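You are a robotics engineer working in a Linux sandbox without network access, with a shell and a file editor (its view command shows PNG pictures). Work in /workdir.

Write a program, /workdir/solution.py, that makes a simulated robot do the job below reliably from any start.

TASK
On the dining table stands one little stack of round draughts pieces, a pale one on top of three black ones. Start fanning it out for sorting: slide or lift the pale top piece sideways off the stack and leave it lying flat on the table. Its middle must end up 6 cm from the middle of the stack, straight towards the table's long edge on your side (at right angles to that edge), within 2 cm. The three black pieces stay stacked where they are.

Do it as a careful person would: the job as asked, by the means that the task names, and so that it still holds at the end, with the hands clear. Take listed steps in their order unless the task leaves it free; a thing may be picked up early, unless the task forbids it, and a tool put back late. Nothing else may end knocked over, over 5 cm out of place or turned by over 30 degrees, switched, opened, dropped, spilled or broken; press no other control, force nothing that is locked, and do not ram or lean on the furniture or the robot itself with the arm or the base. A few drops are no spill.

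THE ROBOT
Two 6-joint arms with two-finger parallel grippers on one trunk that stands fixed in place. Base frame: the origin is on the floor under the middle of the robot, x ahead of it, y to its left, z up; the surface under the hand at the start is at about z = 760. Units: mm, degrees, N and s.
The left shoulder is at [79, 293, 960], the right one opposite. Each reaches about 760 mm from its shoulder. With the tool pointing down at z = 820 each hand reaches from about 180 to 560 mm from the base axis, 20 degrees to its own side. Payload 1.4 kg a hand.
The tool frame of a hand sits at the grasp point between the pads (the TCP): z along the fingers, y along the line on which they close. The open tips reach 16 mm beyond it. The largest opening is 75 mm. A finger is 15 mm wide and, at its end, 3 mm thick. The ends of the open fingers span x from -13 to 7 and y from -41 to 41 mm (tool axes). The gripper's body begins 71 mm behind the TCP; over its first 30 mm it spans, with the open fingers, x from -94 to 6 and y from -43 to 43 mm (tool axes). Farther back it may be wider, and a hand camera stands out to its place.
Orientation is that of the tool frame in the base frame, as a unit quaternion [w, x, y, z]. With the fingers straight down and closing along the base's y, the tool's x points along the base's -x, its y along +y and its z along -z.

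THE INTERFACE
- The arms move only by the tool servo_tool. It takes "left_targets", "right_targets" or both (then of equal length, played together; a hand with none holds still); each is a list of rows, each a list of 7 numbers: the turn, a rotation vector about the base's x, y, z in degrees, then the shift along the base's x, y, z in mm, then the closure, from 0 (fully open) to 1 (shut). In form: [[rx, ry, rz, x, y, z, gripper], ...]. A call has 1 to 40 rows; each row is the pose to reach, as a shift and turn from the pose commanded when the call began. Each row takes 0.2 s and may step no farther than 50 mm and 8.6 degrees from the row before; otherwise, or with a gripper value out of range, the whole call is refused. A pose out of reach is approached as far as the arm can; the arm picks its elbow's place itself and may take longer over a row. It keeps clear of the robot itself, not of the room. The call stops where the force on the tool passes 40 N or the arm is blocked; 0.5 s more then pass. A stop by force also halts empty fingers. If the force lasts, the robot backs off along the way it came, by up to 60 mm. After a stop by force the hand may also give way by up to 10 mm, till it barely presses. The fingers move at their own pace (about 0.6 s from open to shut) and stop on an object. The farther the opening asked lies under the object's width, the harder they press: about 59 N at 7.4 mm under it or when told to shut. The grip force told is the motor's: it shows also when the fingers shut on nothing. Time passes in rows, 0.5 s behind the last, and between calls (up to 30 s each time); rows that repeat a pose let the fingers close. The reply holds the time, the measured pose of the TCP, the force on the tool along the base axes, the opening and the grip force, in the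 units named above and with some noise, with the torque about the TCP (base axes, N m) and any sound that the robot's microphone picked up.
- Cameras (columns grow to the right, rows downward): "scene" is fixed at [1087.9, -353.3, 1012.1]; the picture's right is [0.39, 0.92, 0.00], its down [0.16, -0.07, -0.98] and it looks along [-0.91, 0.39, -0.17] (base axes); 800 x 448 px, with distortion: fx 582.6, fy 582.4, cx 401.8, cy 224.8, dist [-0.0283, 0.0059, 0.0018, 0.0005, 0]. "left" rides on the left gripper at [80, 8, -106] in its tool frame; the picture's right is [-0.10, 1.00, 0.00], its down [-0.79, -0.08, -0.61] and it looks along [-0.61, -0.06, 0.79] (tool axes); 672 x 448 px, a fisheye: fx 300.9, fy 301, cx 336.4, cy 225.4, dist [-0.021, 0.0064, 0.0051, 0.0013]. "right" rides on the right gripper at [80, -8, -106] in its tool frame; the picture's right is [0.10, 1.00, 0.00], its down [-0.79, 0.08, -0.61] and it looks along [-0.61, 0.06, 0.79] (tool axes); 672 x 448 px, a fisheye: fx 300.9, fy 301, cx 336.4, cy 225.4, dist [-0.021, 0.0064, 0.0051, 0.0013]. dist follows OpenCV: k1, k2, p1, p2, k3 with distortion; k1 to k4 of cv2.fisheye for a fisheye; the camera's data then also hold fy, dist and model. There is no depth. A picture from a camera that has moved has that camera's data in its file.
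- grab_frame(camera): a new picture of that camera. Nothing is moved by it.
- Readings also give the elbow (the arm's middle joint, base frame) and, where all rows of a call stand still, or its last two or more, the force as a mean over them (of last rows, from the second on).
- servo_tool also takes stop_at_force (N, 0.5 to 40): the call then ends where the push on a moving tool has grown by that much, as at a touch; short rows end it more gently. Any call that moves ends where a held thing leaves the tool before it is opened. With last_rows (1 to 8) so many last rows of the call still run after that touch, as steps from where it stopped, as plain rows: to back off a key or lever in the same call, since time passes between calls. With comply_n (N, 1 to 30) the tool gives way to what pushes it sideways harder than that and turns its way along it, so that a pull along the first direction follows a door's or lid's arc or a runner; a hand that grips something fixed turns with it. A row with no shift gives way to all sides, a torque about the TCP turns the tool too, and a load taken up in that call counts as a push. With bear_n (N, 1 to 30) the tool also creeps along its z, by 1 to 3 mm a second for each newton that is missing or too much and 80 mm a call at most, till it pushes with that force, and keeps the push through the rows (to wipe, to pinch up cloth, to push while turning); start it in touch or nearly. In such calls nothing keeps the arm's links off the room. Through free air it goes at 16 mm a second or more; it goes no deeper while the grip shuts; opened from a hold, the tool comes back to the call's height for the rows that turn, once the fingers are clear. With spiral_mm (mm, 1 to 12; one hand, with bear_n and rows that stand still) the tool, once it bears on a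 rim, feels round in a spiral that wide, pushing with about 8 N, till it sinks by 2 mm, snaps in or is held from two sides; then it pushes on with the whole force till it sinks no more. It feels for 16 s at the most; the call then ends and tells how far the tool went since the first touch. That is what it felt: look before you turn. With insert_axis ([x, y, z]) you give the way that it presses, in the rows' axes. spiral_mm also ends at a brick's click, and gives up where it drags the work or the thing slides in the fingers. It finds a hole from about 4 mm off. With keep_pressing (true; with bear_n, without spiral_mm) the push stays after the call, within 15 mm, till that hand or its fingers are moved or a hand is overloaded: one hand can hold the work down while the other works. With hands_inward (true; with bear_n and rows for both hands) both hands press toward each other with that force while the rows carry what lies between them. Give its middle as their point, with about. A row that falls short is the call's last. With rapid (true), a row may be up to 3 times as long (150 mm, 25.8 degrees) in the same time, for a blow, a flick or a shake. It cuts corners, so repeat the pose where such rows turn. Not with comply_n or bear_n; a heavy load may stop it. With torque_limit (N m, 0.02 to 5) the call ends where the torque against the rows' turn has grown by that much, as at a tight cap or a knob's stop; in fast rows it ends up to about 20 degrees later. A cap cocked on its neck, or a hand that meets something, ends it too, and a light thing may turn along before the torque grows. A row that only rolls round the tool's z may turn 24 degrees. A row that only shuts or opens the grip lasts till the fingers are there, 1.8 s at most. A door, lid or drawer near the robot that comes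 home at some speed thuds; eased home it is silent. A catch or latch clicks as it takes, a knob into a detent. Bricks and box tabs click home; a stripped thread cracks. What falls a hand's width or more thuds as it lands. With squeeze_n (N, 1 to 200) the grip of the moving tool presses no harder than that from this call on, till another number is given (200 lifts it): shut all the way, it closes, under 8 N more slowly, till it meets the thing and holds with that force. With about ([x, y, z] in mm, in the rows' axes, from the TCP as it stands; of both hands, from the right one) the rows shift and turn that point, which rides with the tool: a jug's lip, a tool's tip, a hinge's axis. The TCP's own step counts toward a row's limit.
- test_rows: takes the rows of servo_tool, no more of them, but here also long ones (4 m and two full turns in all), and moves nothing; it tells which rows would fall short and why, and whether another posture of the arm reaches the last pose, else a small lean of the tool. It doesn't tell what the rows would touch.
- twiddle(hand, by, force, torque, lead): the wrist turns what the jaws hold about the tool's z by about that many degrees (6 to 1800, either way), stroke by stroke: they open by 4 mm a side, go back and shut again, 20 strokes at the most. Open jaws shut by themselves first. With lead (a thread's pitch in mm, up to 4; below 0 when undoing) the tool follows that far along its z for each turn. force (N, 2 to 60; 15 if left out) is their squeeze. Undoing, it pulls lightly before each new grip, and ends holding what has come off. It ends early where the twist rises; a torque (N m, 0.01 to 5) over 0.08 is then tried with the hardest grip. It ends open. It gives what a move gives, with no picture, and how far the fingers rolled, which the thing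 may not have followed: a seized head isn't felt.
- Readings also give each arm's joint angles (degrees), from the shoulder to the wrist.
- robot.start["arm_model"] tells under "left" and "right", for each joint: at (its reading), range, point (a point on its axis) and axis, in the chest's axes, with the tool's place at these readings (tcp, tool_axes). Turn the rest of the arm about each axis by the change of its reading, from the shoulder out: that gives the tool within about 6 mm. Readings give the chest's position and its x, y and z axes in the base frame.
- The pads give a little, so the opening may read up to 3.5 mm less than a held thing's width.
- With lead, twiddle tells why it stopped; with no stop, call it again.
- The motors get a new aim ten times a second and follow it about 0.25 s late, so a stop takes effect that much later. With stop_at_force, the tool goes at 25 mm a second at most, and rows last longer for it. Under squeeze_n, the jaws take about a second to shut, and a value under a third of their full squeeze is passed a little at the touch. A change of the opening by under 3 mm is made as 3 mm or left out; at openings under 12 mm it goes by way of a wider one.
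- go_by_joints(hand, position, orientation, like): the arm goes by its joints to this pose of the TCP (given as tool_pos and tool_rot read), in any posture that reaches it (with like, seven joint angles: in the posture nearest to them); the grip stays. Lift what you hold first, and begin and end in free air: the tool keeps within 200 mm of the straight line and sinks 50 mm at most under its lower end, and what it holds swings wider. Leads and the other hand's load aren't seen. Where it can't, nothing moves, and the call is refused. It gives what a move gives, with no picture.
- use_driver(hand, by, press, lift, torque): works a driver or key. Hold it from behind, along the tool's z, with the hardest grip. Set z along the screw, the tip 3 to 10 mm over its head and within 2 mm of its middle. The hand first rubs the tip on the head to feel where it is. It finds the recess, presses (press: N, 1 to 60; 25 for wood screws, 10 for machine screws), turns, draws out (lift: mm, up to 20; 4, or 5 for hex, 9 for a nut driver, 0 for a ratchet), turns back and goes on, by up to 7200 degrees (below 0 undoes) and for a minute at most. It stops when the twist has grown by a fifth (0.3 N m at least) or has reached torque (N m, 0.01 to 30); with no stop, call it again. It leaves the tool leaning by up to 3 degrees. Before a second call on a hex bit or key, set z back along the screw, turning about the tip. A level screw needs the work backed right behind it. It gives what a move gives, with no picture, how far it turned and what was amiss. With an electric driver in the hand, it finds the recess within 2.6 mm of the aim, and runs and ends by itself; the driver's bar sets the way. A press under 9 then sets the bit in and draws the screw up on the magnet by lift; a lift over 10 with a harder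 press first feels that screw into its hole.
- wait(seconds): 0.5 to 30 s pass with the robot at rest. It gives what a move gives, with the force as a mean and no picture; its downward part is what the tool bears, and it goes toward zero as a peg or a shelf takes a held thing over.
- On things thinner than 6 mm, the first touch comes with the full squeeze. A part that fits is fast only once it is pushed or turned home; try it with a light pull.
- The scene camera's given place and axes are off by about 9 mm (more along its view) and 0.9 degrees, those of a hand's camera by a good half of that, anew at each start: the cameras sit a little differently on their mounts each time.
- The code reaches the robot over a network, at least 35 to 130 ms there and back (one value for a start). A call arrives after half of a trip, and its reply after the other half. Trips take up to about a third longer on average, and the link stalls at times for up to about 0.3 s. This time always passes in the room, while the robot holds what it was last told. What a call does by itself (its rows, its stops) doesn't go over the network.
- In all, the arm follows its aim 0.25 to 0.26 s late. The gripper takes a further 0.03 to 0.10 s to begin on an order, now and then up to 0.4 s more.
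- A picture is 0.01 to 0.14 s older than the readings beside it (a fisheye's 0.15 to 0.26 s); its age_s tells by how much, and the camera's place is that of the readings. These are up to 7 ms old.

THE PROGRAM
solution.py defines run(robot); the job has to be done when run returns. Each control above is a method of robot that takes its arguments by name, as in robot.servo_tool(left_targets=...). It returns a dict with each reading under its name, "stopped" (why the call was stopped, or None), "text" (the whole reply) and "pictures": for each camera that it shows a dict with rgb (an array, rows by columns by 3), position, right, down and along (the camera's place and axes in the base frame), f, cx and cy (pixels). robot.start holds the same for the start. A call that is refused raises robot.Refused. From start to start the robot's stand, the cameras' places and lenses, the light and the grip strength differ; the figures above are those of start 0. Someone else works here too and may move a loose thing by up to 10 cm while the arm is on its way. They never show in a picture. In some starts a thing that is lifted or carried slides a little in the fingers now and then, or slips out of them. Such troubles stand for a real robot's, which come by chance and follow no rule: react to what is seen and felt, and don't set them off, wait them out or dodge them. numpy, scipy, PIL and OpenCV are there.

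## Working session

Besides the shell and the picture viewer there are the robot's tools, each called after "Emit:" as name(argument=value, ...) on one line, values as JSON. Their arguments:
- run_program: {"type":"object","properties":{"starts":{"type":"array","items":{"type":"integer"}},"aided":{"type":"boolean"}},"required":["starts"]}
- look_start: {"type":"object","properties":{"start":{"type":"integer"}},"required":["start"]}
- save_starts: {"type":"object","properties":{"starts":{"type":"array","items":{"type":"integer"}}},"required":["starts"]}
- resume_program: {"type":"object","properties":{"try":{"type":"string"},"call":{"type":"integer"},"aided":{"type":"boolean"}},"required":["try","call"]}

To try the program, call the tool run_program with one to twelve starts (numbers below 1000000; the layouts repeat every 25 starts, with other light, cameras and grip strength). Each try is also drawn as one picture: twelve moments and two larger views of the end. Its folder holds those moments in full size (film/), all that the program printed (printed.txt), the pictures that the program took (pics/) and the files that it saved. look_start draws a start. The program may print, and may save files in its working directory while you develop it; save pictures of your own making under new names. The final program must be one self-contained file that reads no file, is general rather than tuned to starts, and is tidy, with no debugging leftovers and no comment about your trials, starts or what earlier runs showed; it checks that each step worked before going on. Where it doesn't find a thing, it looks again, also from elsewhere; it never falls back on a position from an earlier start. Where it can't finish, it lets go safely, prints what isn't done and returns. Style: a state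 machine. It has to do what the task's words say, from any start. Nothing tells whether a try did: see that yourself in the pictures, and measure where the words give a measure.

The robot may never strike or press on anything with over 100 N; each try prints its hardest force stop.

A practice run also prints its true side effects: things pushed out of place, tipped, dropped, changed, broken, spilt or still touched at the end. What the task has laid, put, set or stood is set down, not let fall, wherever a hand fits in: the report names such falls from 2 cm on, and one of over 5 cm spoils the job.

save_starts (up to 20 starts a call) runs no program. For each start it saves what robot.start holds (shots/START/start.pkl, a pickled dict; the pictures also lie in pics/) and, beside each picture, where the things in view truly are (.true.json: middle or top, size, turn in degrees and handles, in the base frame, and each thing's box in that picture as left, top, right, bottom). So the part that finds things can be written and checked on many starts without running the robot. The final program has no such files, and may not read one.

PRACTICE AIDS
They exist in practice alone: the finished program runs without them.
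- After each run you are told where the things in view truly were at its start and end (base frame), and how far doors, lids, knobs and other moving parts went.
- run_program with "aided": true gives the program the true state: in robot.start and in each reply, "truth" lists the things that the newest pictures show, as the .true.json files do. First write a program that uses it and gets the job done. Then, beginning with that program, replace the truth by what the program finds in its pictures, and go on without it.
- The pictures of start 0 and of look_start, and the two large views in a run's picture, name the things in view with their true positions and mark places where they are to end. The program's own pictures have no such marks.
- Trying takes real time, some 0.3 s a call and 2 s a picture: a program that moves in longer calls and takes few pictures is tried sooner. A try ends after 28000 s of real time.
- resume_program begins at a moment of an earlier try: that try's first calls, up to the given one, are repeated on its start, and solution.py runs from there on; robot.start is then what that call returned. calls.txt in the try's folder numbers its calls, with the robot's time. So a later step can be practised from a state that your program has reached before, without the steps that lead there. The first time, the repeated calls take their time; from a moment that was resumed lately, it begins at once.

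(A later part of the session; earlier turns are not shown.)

View /workdir/v/a.png

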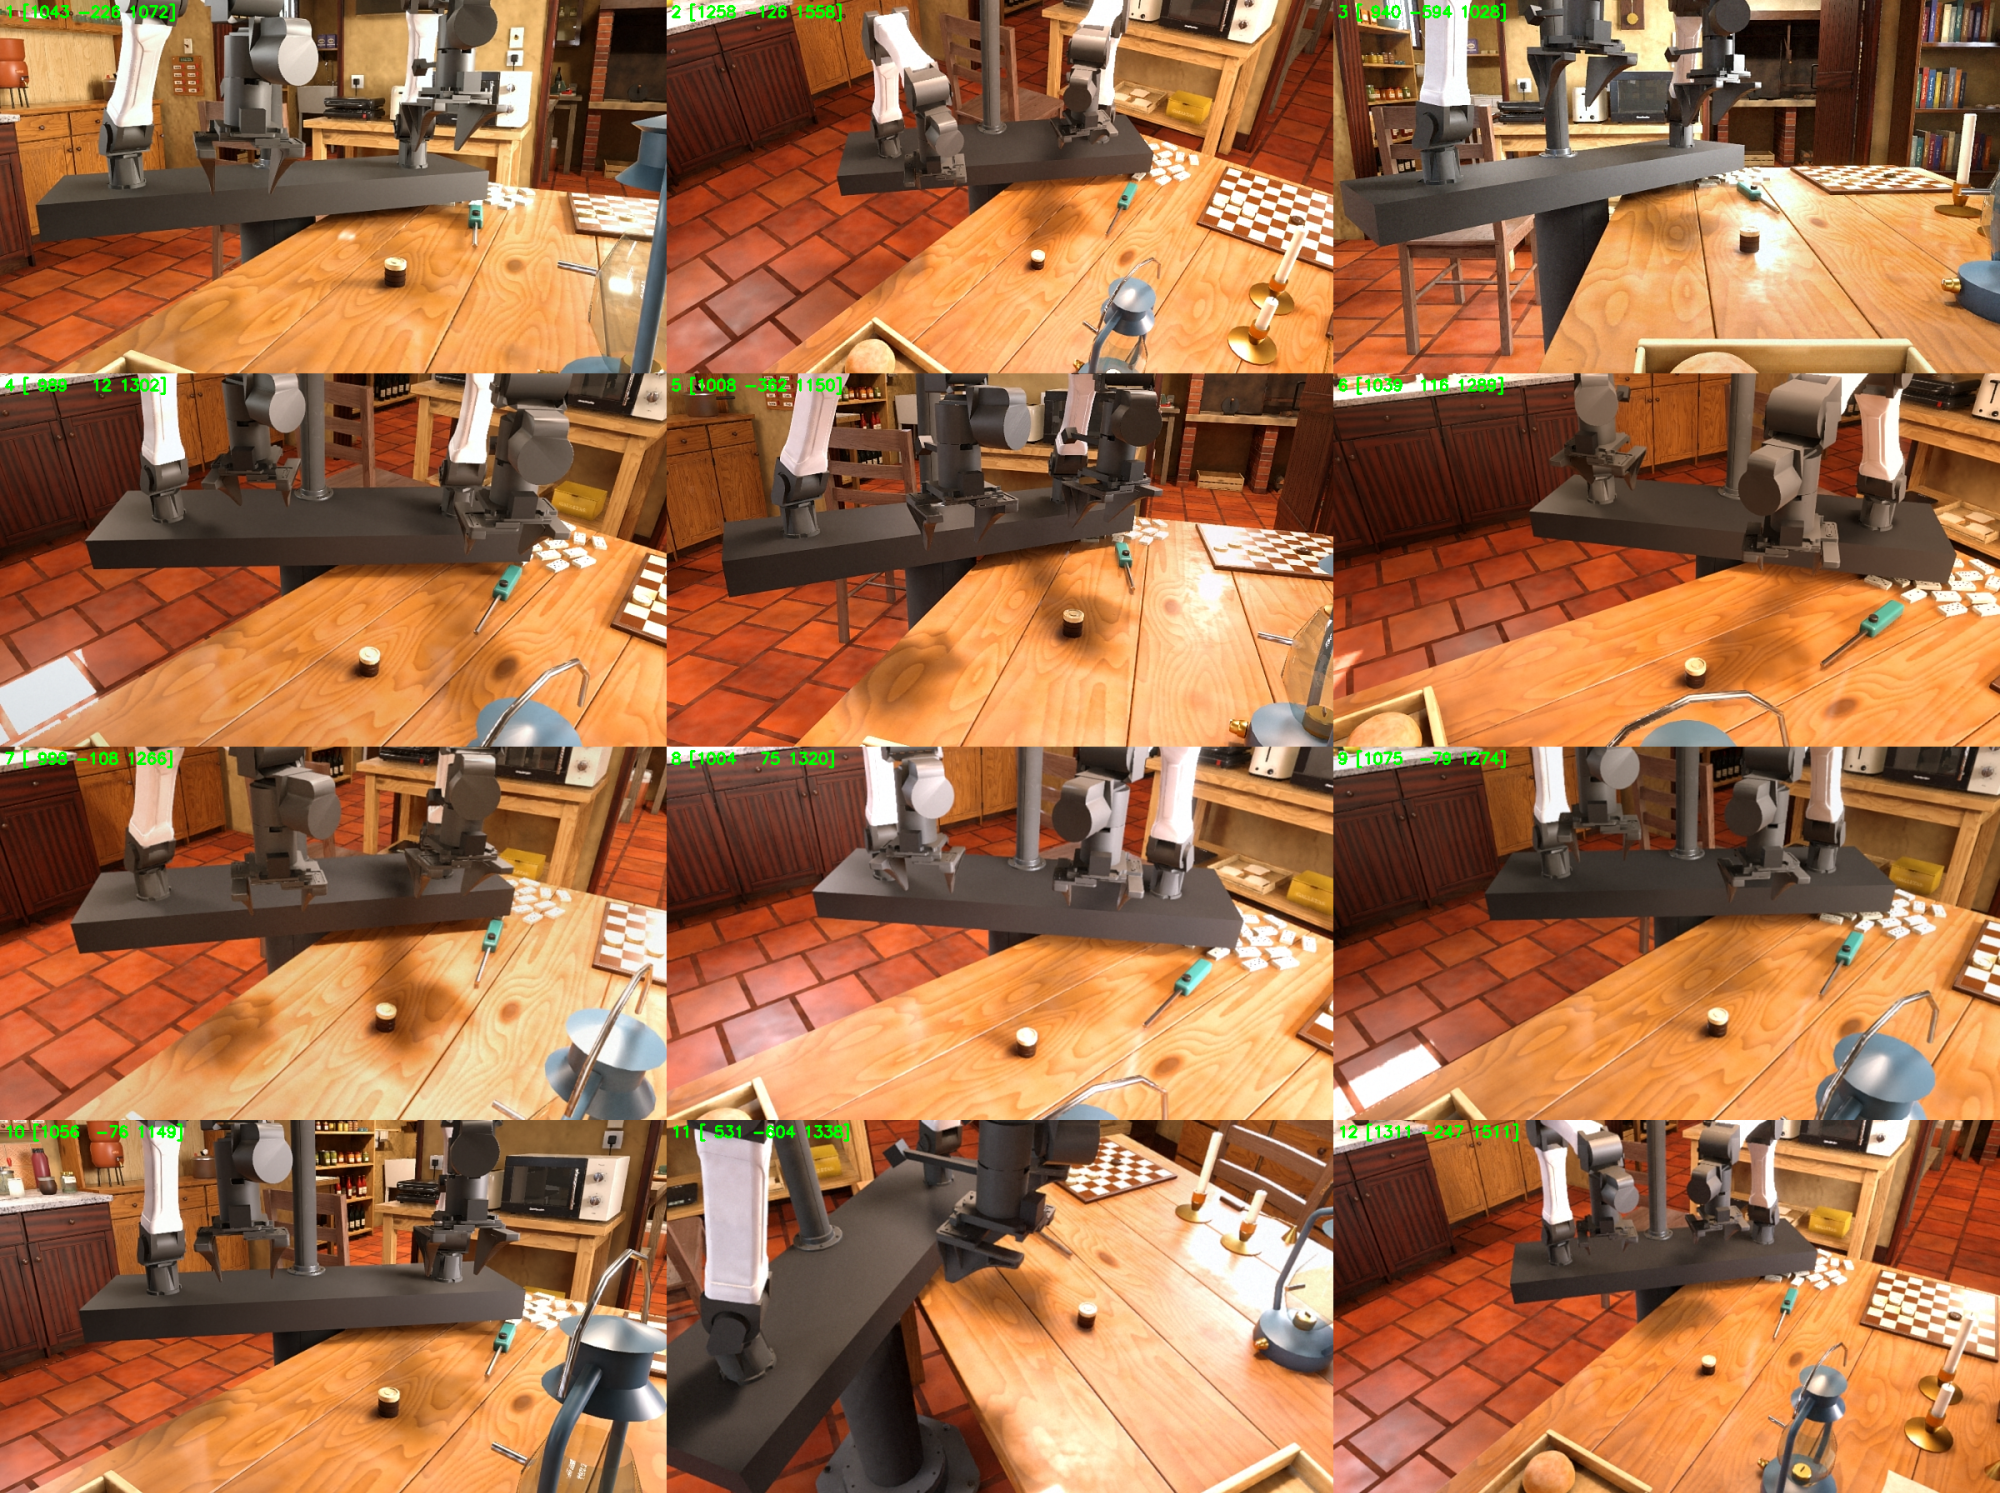

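View /workdir/v/b.png

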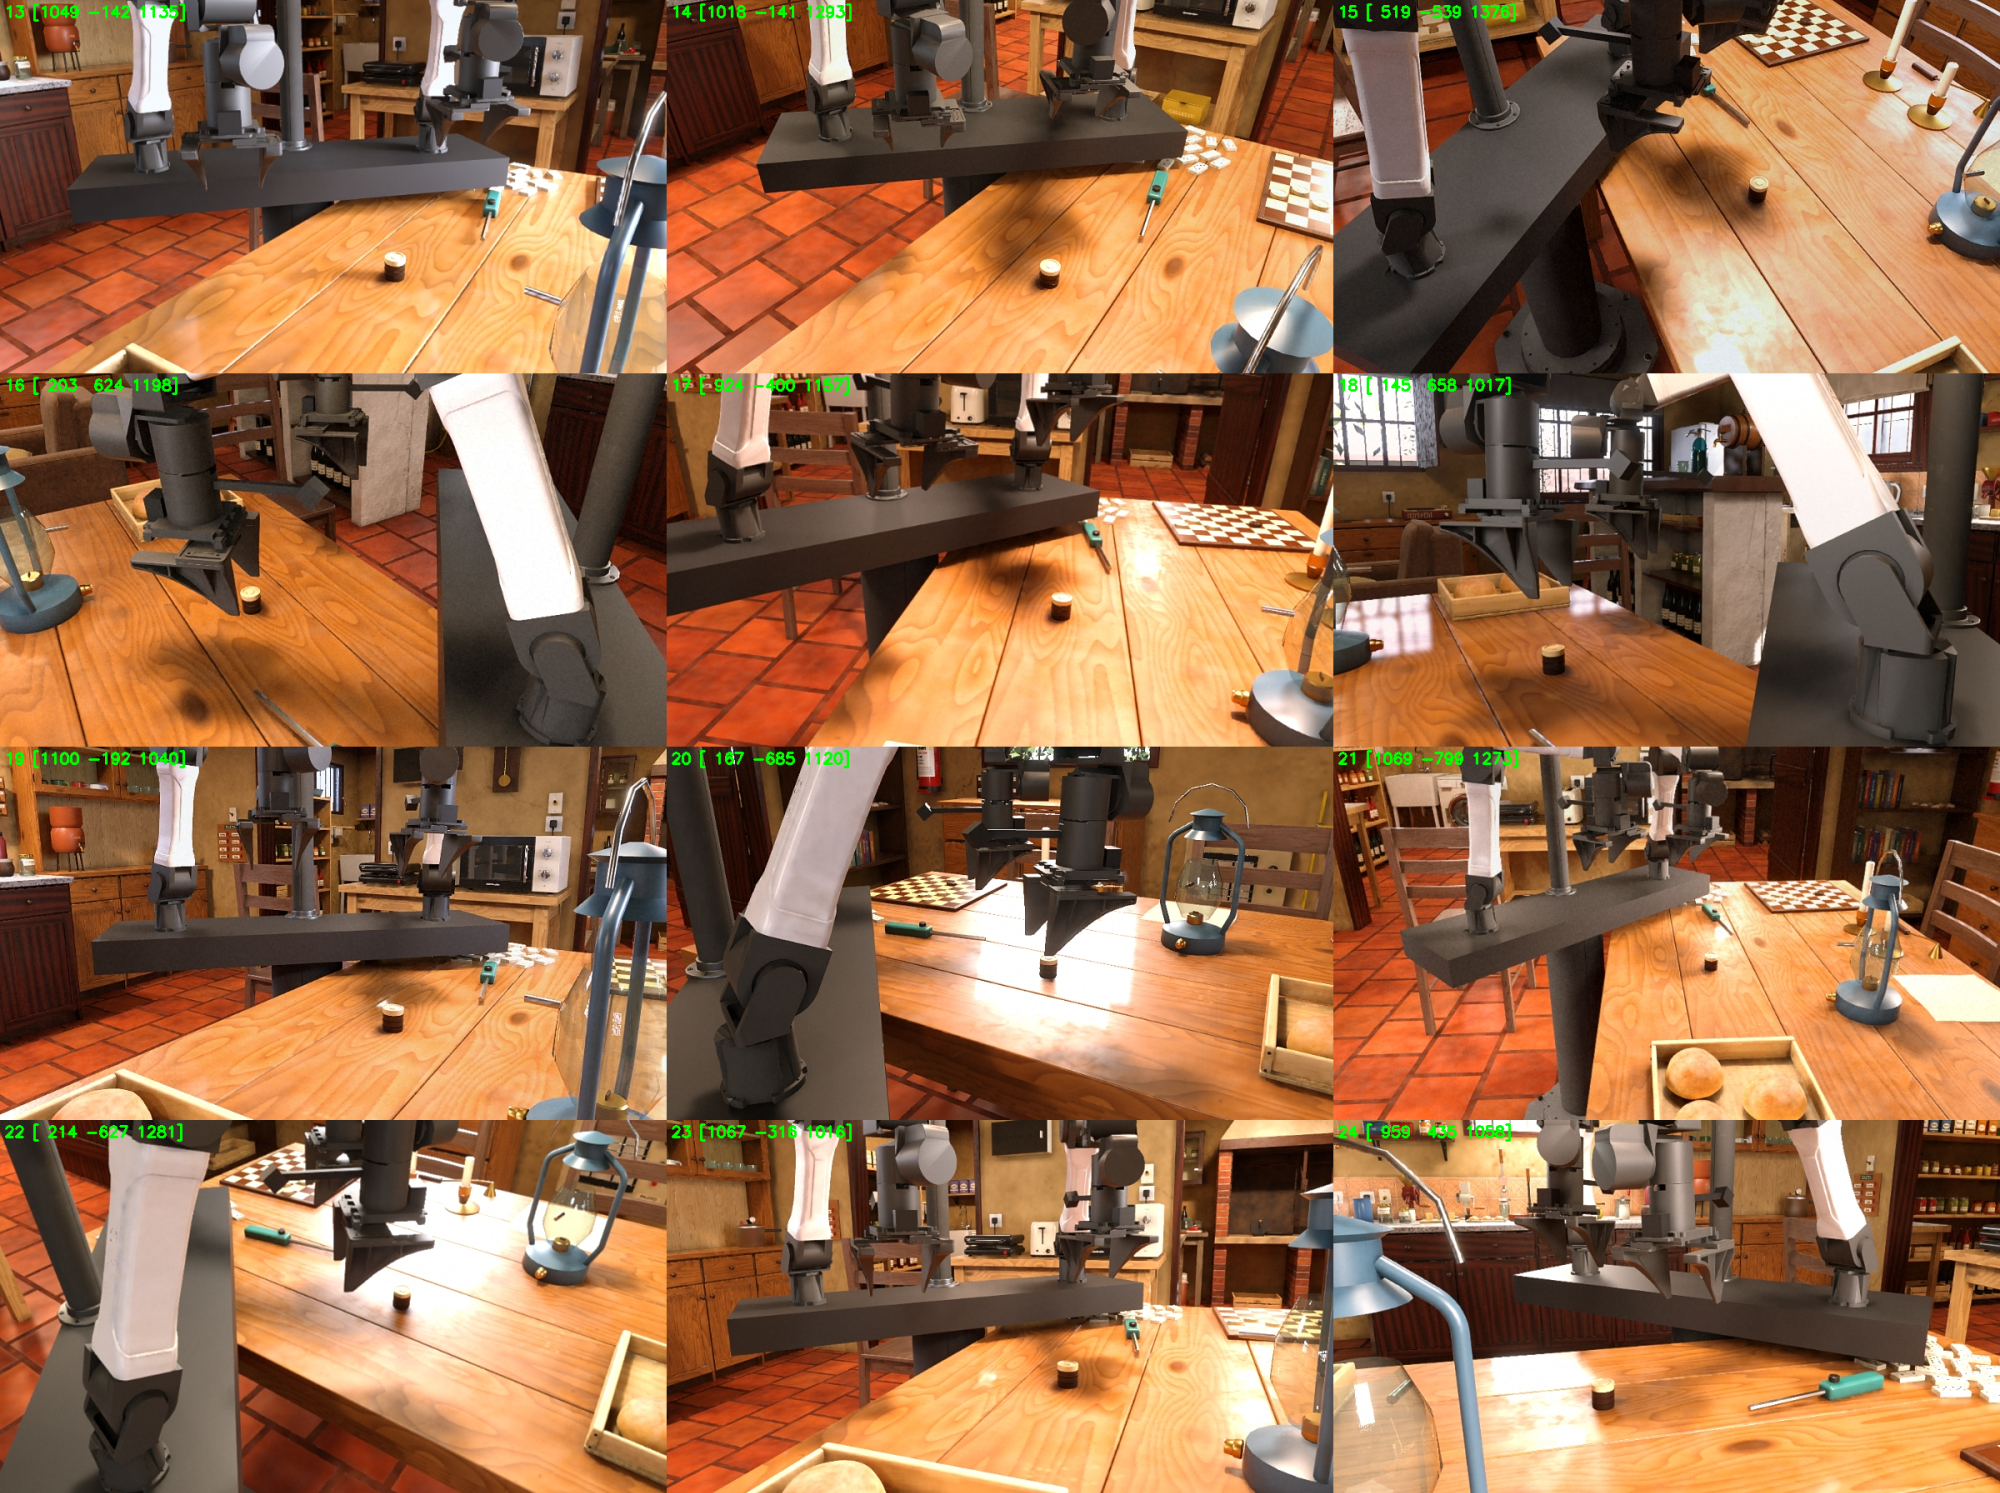

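View /workdir/v/c.png

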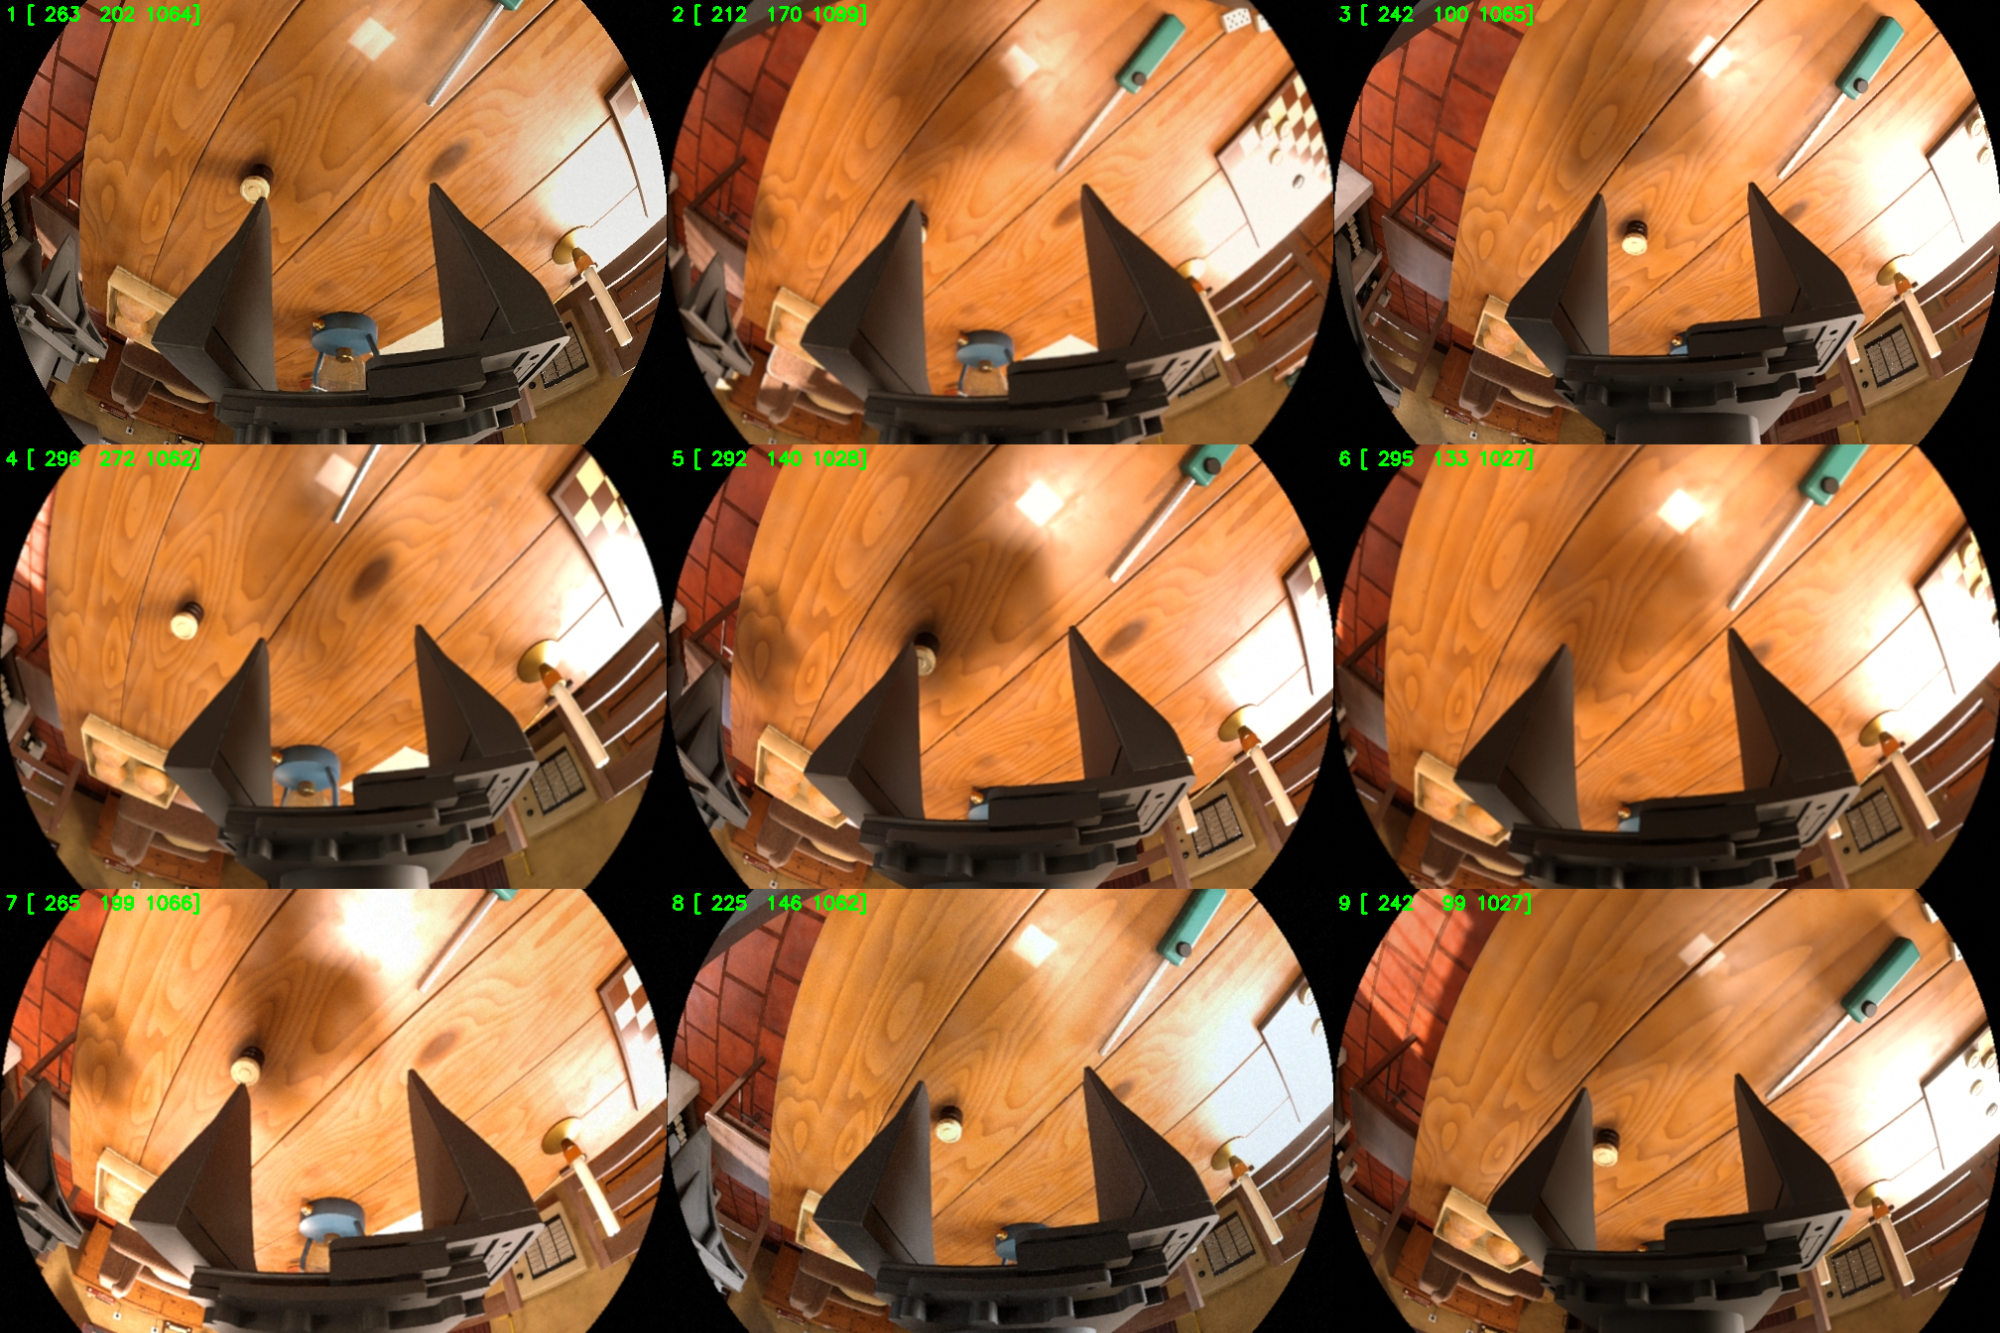

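```bash
cd /workdir; python3 - <<'E'
import json,glob,pickle,numpy as np
for s in [4,16,35,5]:
    th={}
    for c in ['scene','left','right']:
        for x in json.load(open(f'shots/{s}/pics/000_{c}.true.json'))['things']:
            th[(x['name'],tuple(x.get('centre',x.get('top',[]))))]=x
    print(s)
    for k,x in th.items():
        if 'domino' not in k[0]: print('  ',k,x.get('size'),x.get('yaw'),x.get('foot_top_z'))
from scipy.spatial.transform import Rotation as R
for s in range(12):
    d=pickle.load(open(f'shots/{s}/start.pkl','rb'))
    for h in ['left','right']:
        p=d['pictures'][h]; q=d[h+'_tool_rot']; Rt=R.from_quat([*q[1:],q[0]]).as_matrix()
        print(s,h,np.round(Rt.T@(p['position']-np.array(d[h+'_tool_pos'])),1),np.round(Rt.T@p['along'],3),np.round(Rt.T@p['right'],3),p['f'],p['fy'],p['cx'],p['cy'],p['dist'],p['rgb'].shape)
E
```

```text
4
   ('pale draughts piece', (424.0, 85.0, 791.0)) [32.0, 32.0, 9.0] -135.0 [787.0, 796.0]
   ('dining table', (382.0, 28.0, 760.0)) [280.0, 400.0] -135.0 None
   ('dark draughts piece', (424.0, 85.0, 782.0)) [32.0, 32.0, 9.0] -135.0 [778.0, 787.0]
   ('lighter trigger', (233.0, 357.0, 789.0)) None None None
   ('dark draughts piece', (424.0, 85.0, 773.0)) [32.0, 32.0, 9.0] -135.0 [769.0, 778.0]
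   ('long gas lighter', (256.0, 341.0, 772.0)) [240.0, 28.0, 24.0] -35.0 [760.0, 784.0]
   ('dark draughts piece', (424.0, 85.0, 764.0)) [32.0, 32.0, 9.0] -135.0 [760.0, 769.0]
   ('tall candle', (594.0, 566.0, 880.0)) [21.0, 21.0, 160.0] -135.0 [800.0, 960.0]
   ('short candle', (700.0, 460.0, 845.0)) [21.0, 21.0, 90.0] -135.0 [800.0, 890.0]
   ('pale draughts piece', (274.0, 607.0, 776.0)) [32.0, 32.0, 9.0] 139.0 [772.0, 781.0]
   ('lantern wick knob', (712.0, 108.0, 782.0)) None None None
   ('tall brass candlestick', (594.0, 566.0, 791.0)) [90.0, 90.0, 62.0] -135.0 [760.0, 822.0]
   ('storm lantern globe', (770.0, 148.0, 881.0)) None None None
   ('short brass candlestick', (700.0, 460.0, 791.0)) [90.0, 90.0, 62.0] -135.0 [760.0, 822.0]
16
   ('pale draughts piece', (460.0, 50.0, 791.0)) [32.0, 32.0, 9.0] -135.0 [787.0, 796.0]
   ('dining table', (417.0, -7.0, 760.0)) [280.0, 400.0] -135.0 None
   ('dark draughts piece', (460.0, 50.0, 782.0)) [32.0, 32.0, 9.0] -135.0 [778.0, 787.0]
   ('lighter trigger', (268.0, 322.0, 789.0)) None None None
   ('dark draughts piece', (460.0, 50.0, 773.0)) [32.0, 32.0, 9.0] -135.0 [769.0, 778.0]
   ('dark draughts piece', (460.0, 50.0, 764.0)) [32.0, 32.0, 9.0] -135.0 [760.0, 769.0]
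   ('long gas lighter', (291.0, 305.0, 772.0)) [240.0, 28.0, 24.0] -35.0 [760.0, 784.0]
   ('pale draughts piece', (310.0, 571.0, 776.0)) [32.0, 32.0, 9.0] 139.0 [772.0, 781.0]
   ('tall candle', (629.0, 530.0, 880.0)) [21.0, 21.0, 160.0] -135.0 [800.0, 960.0]
   ('lantern wick knob', (748.0, 72.0, 782.0)) None None None
   ('short candle', (735.0, 424.0, 845.0)) [21.0, 21.0, 90.0] -135.0 [800.0, 890.0]
   ('tall brass candlestick', (629.0, 530.0, 791.0)) [90.0, 90.0, 62.0] -135.0 [760.0, 822.0]
   ('storm lantern globe', (806.0, 113.0, 881.0)) None None None
   ('short brass candlestick', (735.0, 424.0, 791.0)) [90.0, 90.0, 62.0] -135.0 [760.0, 822.0]
   ('storm lantern', (806.0, 113.0, 924.0)) [159.0, 128.0, 328.0] -55.0 [760.0, 1088.0]
35
   ('pale draughts piece', (424.0, 85.0, 791.0)) [32.0, 32.0, 9.0] -135.0 [787.0, 796.0]
   ('dining table', (382.0, 28.0, 760.0)) [280.0, 400.0] -135.0 None
   ('dark draughts piece', (424.0, 85.0, 782.0)) [32.0, 32.0, 9.0] -135.0 [778.0, 787.0]
   ('dark draughts piece', (424.0, 85.0, 773.0)) [32.0, 32.0, 9.0] -135.0 [769.0, 778.0]
   ('dark draughts piece', (424.0, 85.0, 764.0)) [32.0, 32.0, 9.0] -135.0 [760.0, 769.0]
   ('lighter trigger', (233.0, 357.0, 789.0)) None None None
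   ('long gas lighter', (256.0, 341.0, 772.0)) [240.0, 28.0, 24.0] -35.0 [760.0, 784.0]
   ('lantern wick knob', (712.0, 108.0, 782.0)) None None None
   ('tall candle', (594.0, 566.0, 880.0)) [21.0, 21.0, 160.0] -135.0 [800.0, 960.0]
   ('storm lantern globe', (770.0, 148.0, 881.0)) None None None
   ('short candle', (700.0, 460.0, 845.0)) [21.0, 21.0, 90.0] -135.0 [800.0, 890.0]
   ('pale draughts piece', (274.0, 607.0, 776.0)) [32.0, 32.0, 9.0] 139.0 [772.0, 781.0]
   ('storm lantern', (771.0, 149.0, 924.0)) [159.0, 128.0, 328.0] -55.0 [760.0, 1088.0]
   ('short brass candlestick', (700.0, 460.0, 791.0)) [90.0, 90.0, 62.0] -135.0 [760.0, 822.0]
   ('tall brass candlestick', (594.0, 566.0, 791.0)) [90.0, 90.0, 62.0] -135.0 [760.0, 822.0]
5
   ('pale draughts piece', (460.0, 49.0, 791.0)) [32.0, 32.0, 9.0] -135.0 [787.0, 796.0]
   ('dining table', (417.0, -7.0, 760.0)) [280.0, 400.0] -135.0 None
   ('dark draughts piece', (460.0, 49.0, 782.0)) [32.0, 32.0, 9.0] -135.0 [778.0, 787.0]
   ('dark draughts piece', (460.0, 49.0, 773.0)) [32.0, 32.0, 9.0] -135.0 [769.0, 778.0]
   ('dark draughts piece', (460.0, 49.0, 764.0)) [32.0, 32.0, 9.0] -135.0 [760.0, 769.0]
   ('lighter trigger', (268.0, 321.0, 789.0)) None None None
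   ('long gas lighter', (291.0, 305.0, 772.0)) [240.0, 28.0, 24.0] -35.0 [760.0, 784.0]
   ('bread roll', (696.0, -308.0, 791.0)) None None None
   ('lantern wick knob', (748.0, 72.0, 782.0)) None None None
   ('storm lantern globe', (806.0, 113.0, 881.0)) None None None
   ('storm lantern', (806.0, 113.0, 924.0)) [159.0, 128.0, 328.0] -55.0 [760.0, 1088.0]
0 left [  79.2    8.  -106.6] [-0.608 -0.06   0.791] [-0.098  0.995 -0.   ] 300.9 301.0 336.4 225.4 [-0.021   0.0064  0.0051  0.0013] (448, 672, 3)
0 right [  80.1   -8.5 -106. ] [-0.61   0.061  0.79 ] [ 0.097  0.995 -0.002] 300.9 301.0 336.4 225.4 [-0.021   0.0064  0.0051  0.0013] (448, 672, 3)
1 left [  79.7    7.5 -106.4] [-0.609 -0.061  0.791] [-0.098  0.995  0.002] 300.9 301.0 336.4 225.4 [-0.021   0.0064  0.0051  0.0013] (448, 672, 3)
1 right [  79.7   -6.9 -106. ] [-0.608  0.059  0.792] [0.097 0.995 0.001] 300.9 301.0 336.4 225.4 [-0.021   0.0064  0.0051  0.0013] (448, 672, 3)
2 left [  79.8    7.6 -106.4] [-0.61  -0.059  0.791] [-0.098  0.995 -0.001] 300.9 301.0 336.4 225.4 [-0.021   0.0064  0.0051  0.0013] (448, 672, 3)
2 right [  79.3   -6.9 -105.8] [-0.609  0.061  0.791] [ 0.097  0.995 -0.002] 300.9 301.0 336.4 225.4 [-0.021   0.0064  0.0051  0.0013] (448, 672, 3)
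3 left [  79.8    8.  -106.3] [-0.609 -0.061  0.791] [-0.099  0.995  0.001] 300.9 301.0 336.4 225.4 [-0.021   0.0064  0.0051  0.0013] (448, 672, 3)
3 right [  78.7   -7.6 -106.1] [-0.61   0.059  0.79 ] [ 0.096  0.995 -0.   ] 300.9 301.0 336.4 225.4 [-0.021   0.0064  0.0051  0.0013] (448, 672, 3)
4 left [  79.3    7.5 -106.2] [-0.612 -0.059  0.789] [-0.097  0.995 -0.002] 300.9 301.0 336.4 225.4 [-0.021   0.0064  0.0051  0.0013] (448, 672, 3)
4 right [  80.1   -7.9 -106.1] [-0.611  0.061  0.79 ] [ 0.099  0.995 -0.001] 300.9 301.0 336.4 225.4 [-0.021   0.0064  0.0051  0.0013] (448, 672, 3)
5 left [  79.4    7.9 -106.1] [-0.611 -0.06   0.79 ] [-0.098  0.995 -0.   ] 300.9 301.0 336.4 225.4 [-0.021   0.0064  0.0051  0.0013] (448, 672, 3)
5 right [  79.4   -8.3 -106.3] [-0.61   0.058  0.79 ] [0.096 0.995 0.002] 300.9 301.0 336.4 225.4 [-0.021   0.0064  0.0051  0.0013] (448, 672, 3)
6 left [  79.7    7.3 -106.4] [-0.611 -0.062  0.789] [-0.098  0.995  0.001] 300.9 301.0 336.4 225.4 [-0.021   0.0064  0.0051  0.0013] (448, 672, 3)
6 right [  79.1   -7.  -106.2] [-0.609  0.058  0.791] [0.096 0.995 0.001] 300.9 301.0 336.4 225.4 [-0.021   0.0064  0.0051  0.0013] (448, 672, 3)
7 left [  79.9    7.6 -106.4] [-0.61  -0.058  0.79 ] [-0.097  0.995 -0.002] 300.9 301.0 336.4 225.4 [-0.021   0.0064  0.0051  0.0013] (448, 672, 3)
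7 right [  78.7   -7.6 -106.1] [-0.608  0.061  0.791] [ 0.099  0.995 -0.001] 300.9 301.0 336.4 225.4 [-0.021   0.0064  0.0051  0.0013] (448, 672, 3)
8 left [  79.3    7.6 -106.2] [-0.608 -0.061  0.792] [-0.097  0.995  0.003] 300.9 301.0 336.4 225.4 [-0.021   0.0064  0.0051  0.0013] (448, 672, 3)
8 right [  80.1   -7.3 -106. ] [-0.608  0.059  0.791] [0.097 0.995 0.001] 300.9 301.0 336.4 225.4 [-0.021   0.0064  0.0051  0.0013] (448, 672, 3)
9 left [  79.3    7.4 -106.3] [-0.608 -0.061  0.792] [-0.097  0.995  0.002] 300.9 301.0 336.4 225.4 [-0.021   0.0064  0.0051  0.0013] (448, 672, 3)
9 right [  80.    -7.2 -106.2] [-0.608  0.06   0.792] [ 0.097  0.995 -0.002] 300.9 301.0 336.4 225.4 [-0.021   0.0064  0.0051  0.0013] (448, 672, 3)
10 left [  79.     8.1 -106.4] [-0.609 -0.06   0.791] [-0.098  0.995  0.001] 300.9 301.0 336.4 225.4 [-0.021   0.0064  0.0051  0.0013] (448, 672, 3)
10 right [  80.6   -8.1 -105.9] [-0.609  0.061  0.791] [ 0.097  0.995 -0.002] 300.9 301.0 336.4 225.4 [-0.021   0.0064  0.0051  0.0013] (448, 672, 3)
11 left [  79.2    8.1 -106.5] [-0.608 -0.061  0.792] [-0.098  0.995  0.001] 300.9 301.0 336.4 225.4 [-0.021   0.0064  0.0051  0.0013] (448, 672, 3)
11 right [  79.8   -8.1 -106.1] [-0.607  0.058  0.792] [0.096 0.995 0.001] 300.9 301.0 336.4 225.4 [-0.021   0.0064  0.0051  0.0013] (448, 672, 3)
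```

```bash
cd /workdir; cat > solution.py <<'E'
import numpy as np, pickle, time
from scipy.spatial.transform import Rotation as Rot

def pose(r,h):
    q=r[h+'_tool_rot']; return np.array(r[h+'_tool_pos'],float), Rot.from_quat([*q[1:],q[0]])
def down(yaw): return Rot.from_euler('z',yaw,degrees=True)*Rot.from_rotvec([0,np.pi,0])
def run(robot):
    log=[]
    r=robot.start; h='left'
    st=[t for t in r['truth'] if t['name']=='pale draughts piece' and t['centre'][2]>785][0]['centre'] if isinstance(r['truth'],list) else None
    print(type(r['truth']), st)
    st=np.array(st)
    S={'r':r}
    def mv(p,R,g,step=25,**k):
        p0,R0=pose(S['r'],h)
        d=p-p0; w=(R*R0.inv()).as_rotvec(degrees=True)
        n=int(max(1,np.ceil(np.linalg.norm(d)/step),np.ceil(np.linalg.norm(w)/6)))
        rows=[[*(w*(i+1)/n),*(d*(i+1)/n),g] for i in range(n)]
        r=robot.servo_tool(**{h+'_targets':rows},**k); S['r']=r
        p1,R1=pose(r,h)
        print('t',r['time'],'cmd',np.round(d,1),'got',np.round(p1-p0,1),'err',np.round(p1-p,1),np.round((R1*R.inv()).as_rotvec(degrees=True),1),r['stopped'],r[h+'_wrist_force'],r[h+'_grip_width'],list(r.get('pictures',{}).keys()))
        log.append(('mv',r))
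        return r
    def pic(c=h):
        r=robot.grab_frame(camera=c); log.append(('pic',r)); print('pic',list(r.keys()),r['text'][:200]); return r
    R=down(45)
    for z,g in [(900,0),(860,0),(830,0.25),(818,0.25)]:
        p=np.array([st[0],st[1],z+16.])
        for i in range(3): mv(p,R,g)
        pic()
    pic('scene')
    print(S['r']['text'])
    pickle.dump(log,open('log.pkl','wb'))
E
```

```text
(no output)
```

Emit:
run_program(starts=[0], aided=true)

```text
start 0: the program ran to its end; ended at 12 s after 17 calls; force stops 0; side effects: none; picture: runs/003_start0/film.png
truly, at the start (base frame, mm): pale draughts piece middle [495.0, 14.0, 791.0], turned -135.0 degrees; dining table top [453.0, -42.0, 760.0], turned -135.0 degrees; dark draughts piece middle [495.0, 14.0, 782.0], turned -135.0 degrees; lighter trigger middle [303.0, 286.0, 789.0], slid to -0.0 (shut 0.0, open 4.0); long gas lighter middle [326.0, 270.0, 772.0], turned -35.0 degrees; dark draughts piece middle [495.0, 14.0, 773.0], turned -135.0 degrees; dark draughts piece middle [495.0, 14.0, 764.0], turned -135.0 degrees; three-two domino middle [136.0, 316.0, 764.0], turned -120.0 degrees; double-one domino middle [171.0, 378.0, 764.0], turned 134.0 degrees; five-one domino middle [116.0, 353.0, 764.0], turned -134.0 degrees; double-five domino middle [204.0, 440.0, 764.0], turned 121.0 degrees; double-blank domino middle [56.0, 286.0, 764.0], turned -11.0 degrees; two-blank domino middle [61.0, 322.0, 764.0], turned 169.0 degrees; three-one domino middle [159.0, 438.0, 764.0], turned 102.0 degrees; double-three domino middle [123.0, 411.0, 764.0], turned -85.0 degrees; six-blank domino middle [63.0, 364.0, 764.0], turned -178.0 degrees
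truly, at the end (base frame, mm): pale draughts piece middle [495.0, 14.0, 791.0], turned -135.0 degrees; dining table top [453.0, -42.0, 760.0], turned -135.0 degrees; dark draughts piece middle [495.0, 14.0, 782.0], turned -135.0 degrees; dark draughts piece middle [495.0, 14.0, 773.0], turned -135.0 degrees; dark draughts piece middle [495.0, 14.0, 764.0], turned -135.0 degrees; lantern wick knob middle [783.0, 37.0, 782.0], turned to 0.0 degrees (shut 0.0, open 120.0); lighter trigger middle [303.0, 286.0, 789.0], slid to -0.0 (shut 0.0, open 4.0); long gas lighter middle [326.0, 270.0, 772.0], turned -35.0 degrees; storm lantern middle [841.0, 78.0, 924.0], turned -55.0 degrees; storm lantern globe middle [841.0, 78.0, 881.0], slid to -0.0 (shut 0.0, open 40.0); bread roll middle [732.0, -343.0, 791.0]
truly, parts that move: lighter trigger slides from 0 (shut) to 4 (open) mm: -0 at the start, -0 to -0 on the way, -0 at the end; lantern wick knob turns from 0 (shut) to 120 (open) degrees: 0 at the start, 0 to 0 on the way, 0 at the end; storm lantern globe slides from 0 (shut) to 40 (open) mm: -0 at the start, -0 to -0 on the way, -0 at the end
3] [  0.   -0.6 -11.9] None [-5.0, 3.0, -0.5] 75.0 []
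t 3.6 cmd [ 37.7 -44.6 -10.3] got [ 2.3 -3.5 -0.9] err [-35.4  41.1   9.4] [ -0.3  -1.1 -10.9] None [-4.8, 2.7, -1.0] 75.0 []
pic ['stopped', 'text', 'taken', 'truth', 'pictures'] taken
t 4.5 cmd [ 35.4 -41.1 -49.4] got [  2.6  -5.3 -11.3] err [-32.8  35.8  38.1] [-0.2 -0.4 -9.1] None [-10.2, 7.2, -2.8] 75.0 []
t 5.4 cmd [ 32.8 -35.8 -38.1] got [ 7.3 -6.1 -6.5] err [-25.5  29.7  31.6] [-0.6 -1.5 -7.4] None [8.8, -3.5, 2.5] 75.0 []
t 6.2 cmd [ 25.5 -29.7 -31.6] got [ 2.4 -4.1 -4. ] err [-23.1  25.6  27.6] [-0.6 -1.5 -6. ] None [-3.5, 1.5, 0.1] 75.0 []
pic ['stopped', 'text', 'taken', 'truth', 'pictures'] taken
t 7.3 cmd [ 23.1 -25.6 -57.6] got [  9.2 -14.  -30.5] err [-13.9  11.6  27.1] [-0.4 -1.  -3.3] None [1.8, -0.3, 0.6] 56.0 []
t 8.2 cmd [ 13.9 -11.6 -27.1] got [ 2.5 -2.1 -5.4] err [-11.4   9.5  21.7] [-0.6 -1.2 -2.2] None [-1.3, 0.8, 2.4] 56.0 []
t 9.1 cmd [ 11.4  -9.5 -21.7] got [ 2.2 -1.4 -8.3] err [-9.2  8.1 13.4] [-0.4 -0.8 -1.6] None [-5.1, 3.8, 1.5] 56.0 []
pic ['stopped', 'text', 'taken', 'truth', 'pictures'] taken
t 10.0 cmd [  9.2  -8.1 -25.4] got [  1.6  -2.2 -10.7] err [-7.6  5.9 14.7] [-0.3 -0.7 -1.2] None [1.4, -1.3, -0.1] 56.0 []
t 10.8 cmd [  7.6  -5.9 -14.7] got [ 1.3 -1.9 -4. ] err [-6.3  4.  10.7] [-0.4 -0.8 -0.8] None [-3.5, 2.6, 0.3] 56.0 []
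t 11.6 cmd [  6.3  -4.  -10.7] got [-1.   0.4 -9. ] err [-7.3  4.4  1.7] [ 0.  -0.1 -0.4] None [5.5, -2.9, -0.9] 56.0 []
pic ['stopped', 'text', 'taken', 'truth', 'pictures'] taken
pic ['stopped', 'text', 'taken', 'truth', 'pictures'] taken
time: 11.6
left_tool_pos: [487.7, 18.4, 835.7]
left_tool_rot: [0.001, -0.379, 0.925, 0.0]
left_wrist_force: [5.5, -2.9, -0.9]
left_wrist_torque: [0.03, 0.04, -0.07]
left_grip_width: 56.0
left_finger_force: 0.1
left_joint angles: [28.6, 74.1, 0.0, 19.6, 86.1, 90.0, 73.2]
left_elbow: [300.1, 169.1, 1032.2]
left hand out of reach, approached as far as the arm can: row 1 (row 1: joint 4 at its end (1 is at the shoulder); short by 10.0 mm and 1.0 degrees)
right_tool_pos: [360.9, -228.0, 920.2]
right_tool_rot: [-0.001, 0.0, 1.0, 0.004]
right_wrist_force: [0.0, -0.6, 0.1]
right_wrist_torque: [0.04, 0.01, -0.04]
right_grip_width: 75.0
right_finger_force: 0.1
right_joint angles: [11.5, 18.7, 0.0, 96.4, 64.9, 89.5, 11.5]
right_elbow: [163.1, -278.9, 1209.9]
left joints allow a turn about the tool's z of: [0.0, -40.0]
chest position: [0.2, -0.2, 960.1]
chest axes: [[1.0, 0.0, 0.0], [0.0, 1.0, 0.0], [0.0, 0.0, 1.0]]
```

```bash
cd /workdir; ls runs/003_start0 runs/003_start0/*/; cat runs/003_start0/printed.txt | head -20; cat runs/003_start0/calls.txt | cut -c1-300
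```

```text
runs/003_start0:
calls.txt
film
film.png
log.pkl
pics
printed.txt
solution.py

runs/003_start0/film/:
00_0s.png
01_0s.png
02_5s.png
03_5s.png
04_5s.png
05_11s.png
06_11s.png
07_12s.png
08_12s.png
09_12s.png
10_12s.png
11_12s.png

runs/003_start0/pics/:
000_left.json
000_left.png
000_right.json
000_right.png
000_scene.json
000_scene.png
004_left.json
004_left.png
009_left.json
009_left.png
013_left.json
013_left.png
018_left.json
018_left.png
019_scene.json
019_scene.png
<class 'list'> [495.0, 14.0, 791.0]
t 2.0 cmd [ 138.2 -155.8  -29.8] got [  99.4 -109.9  -16.5] err [-38.8  45.9  13.3] [ -0.   -0.9 -12.8] None [-8.3, 4.9, -1.2] 75.0 []
t 2.8 cmd [ 38.8 -45.9 -13.3] got [ 1.1 -1.3 -3. ] err [-37.7  44.6  10.3] [  0.   -0.6 -11.9] None [-5.0, 3.0, -0.5] 75.0 []
t 3.6 cmd [ 37.7 -44.6 -10.3] got [ 2.3 -3.5 -0.9] err [-35.4  41.1   9.4] [ -0.3  -1.1 -10.9] None [-4.8, 2.7, -1.0] 75.0 []
pic ['stopped', 'text', 'taken', 'truth', 'pictures'] taken
t 4.5 cmd [ 35.4 -41.1 -49.4] got [  2.6  -5.3 -11.3] err [-32.8  35.8  38.1] [-0.2 -0.4 -9.1] None [-10.2, 7.2, -2.8] 75.0 []
t 5.4 cmd [ 32.8 -35.8 -38.1] got [ 7.3 -6.1 -6.5] err [-25.5  29.7  31.6] [-0.6 -1.5 -7.4] None [8.8, -3.5, 2.5] 75.0 []
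t 6.2 cmd [ 25.5 -29.7 -31.6] got [ 2.4 -4.1 -4. ] err [-23.1  25.6  27.6] [-0.6 -1.5 -6. ] None [-3.5, 1.5, 0.1] 75.0 []
pic ['stopped', 'text', 'taken', 'truth', 'pictures'] taken
t 7.3 cmd [ 23.1 -25.6 -57.6] got [  9.2 -14.  -30.5] err [-13.9  11.6  27.1] [-0.4 -1.  -3.3] None [1.8, -0.3, 0.6] 56.0 []
t 8.2 cmd [ 13.9 -11.6 -27.1] got [ 2.5 -2.1 -5.4] err [-11.4   9.5  21.7] [-0.6 -1.2 -2.2] None [-1.3, 0.8, 2.4] 56.0 []
t 9.1 cmd [ 11.4  -9.5 -21.7] got [ 2.2 -1.4 -8.3] err [-9.2  8.1 13.4] [-0.4 -0.8 -1.6] None [-5.1, 3.8, 1.5] 56.0 []
pic ['stopped', 'text', 'taken', 'truth', 'pictures'] taken
t 10.0 cmd [  9.2  -8.1 -25.4] got [  1.6  -2.2 -10.7] err [-7.6  5.9 14.7] [-0.3 -0.7 -1.2] None [1.4, -1.3, -0.1] 56.0 []
t 10.8 cmd [  7.6  -5.9 -14.7] got [ 1.3 -1.9 -4. ] err [-6.3  4.  10.7] [-0.4 -0.8 -0.8] None [-3.5, 2.6, 0.3] 56.0 []
t 11.6 cmd [  6.3  -4.  -10.7] got [-1.   0.4 -9. ] err [-7.3  4.4  1.7] [ 0.  -0.1 -0.4] None [5.5, -2.9, -0.9] 56.0 []
pic ['stopped', 'text', 'taken', 'truth', 'pictures'] taken
pic ['stopped', 'text', 'taken', 'truth', 'pictures'] taken
time: 11.6
left_tool_pos: [487.7, 18.4, 835.7]
1 2.0 s servo_tool
2 2.8 s servo_tool
3 3.6 s servo_tool
4 3.7 s grab_frame
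5 4.5 s servo_tool
6 5.4 s servo_tool
7 6.2 s servo_tool
8 6.3 s grab_frame
9 7.3 s servo_tool
10 8.2 s servo_tool
11 9.1 s servo_tool
12 9.2 s grab_frame
13 10.0 s servo_tool
14 10.8 s servo_tool
15 11.6 s servo_tool
16 11.7 s grab_frame
17 11.8 s grab_frame
```

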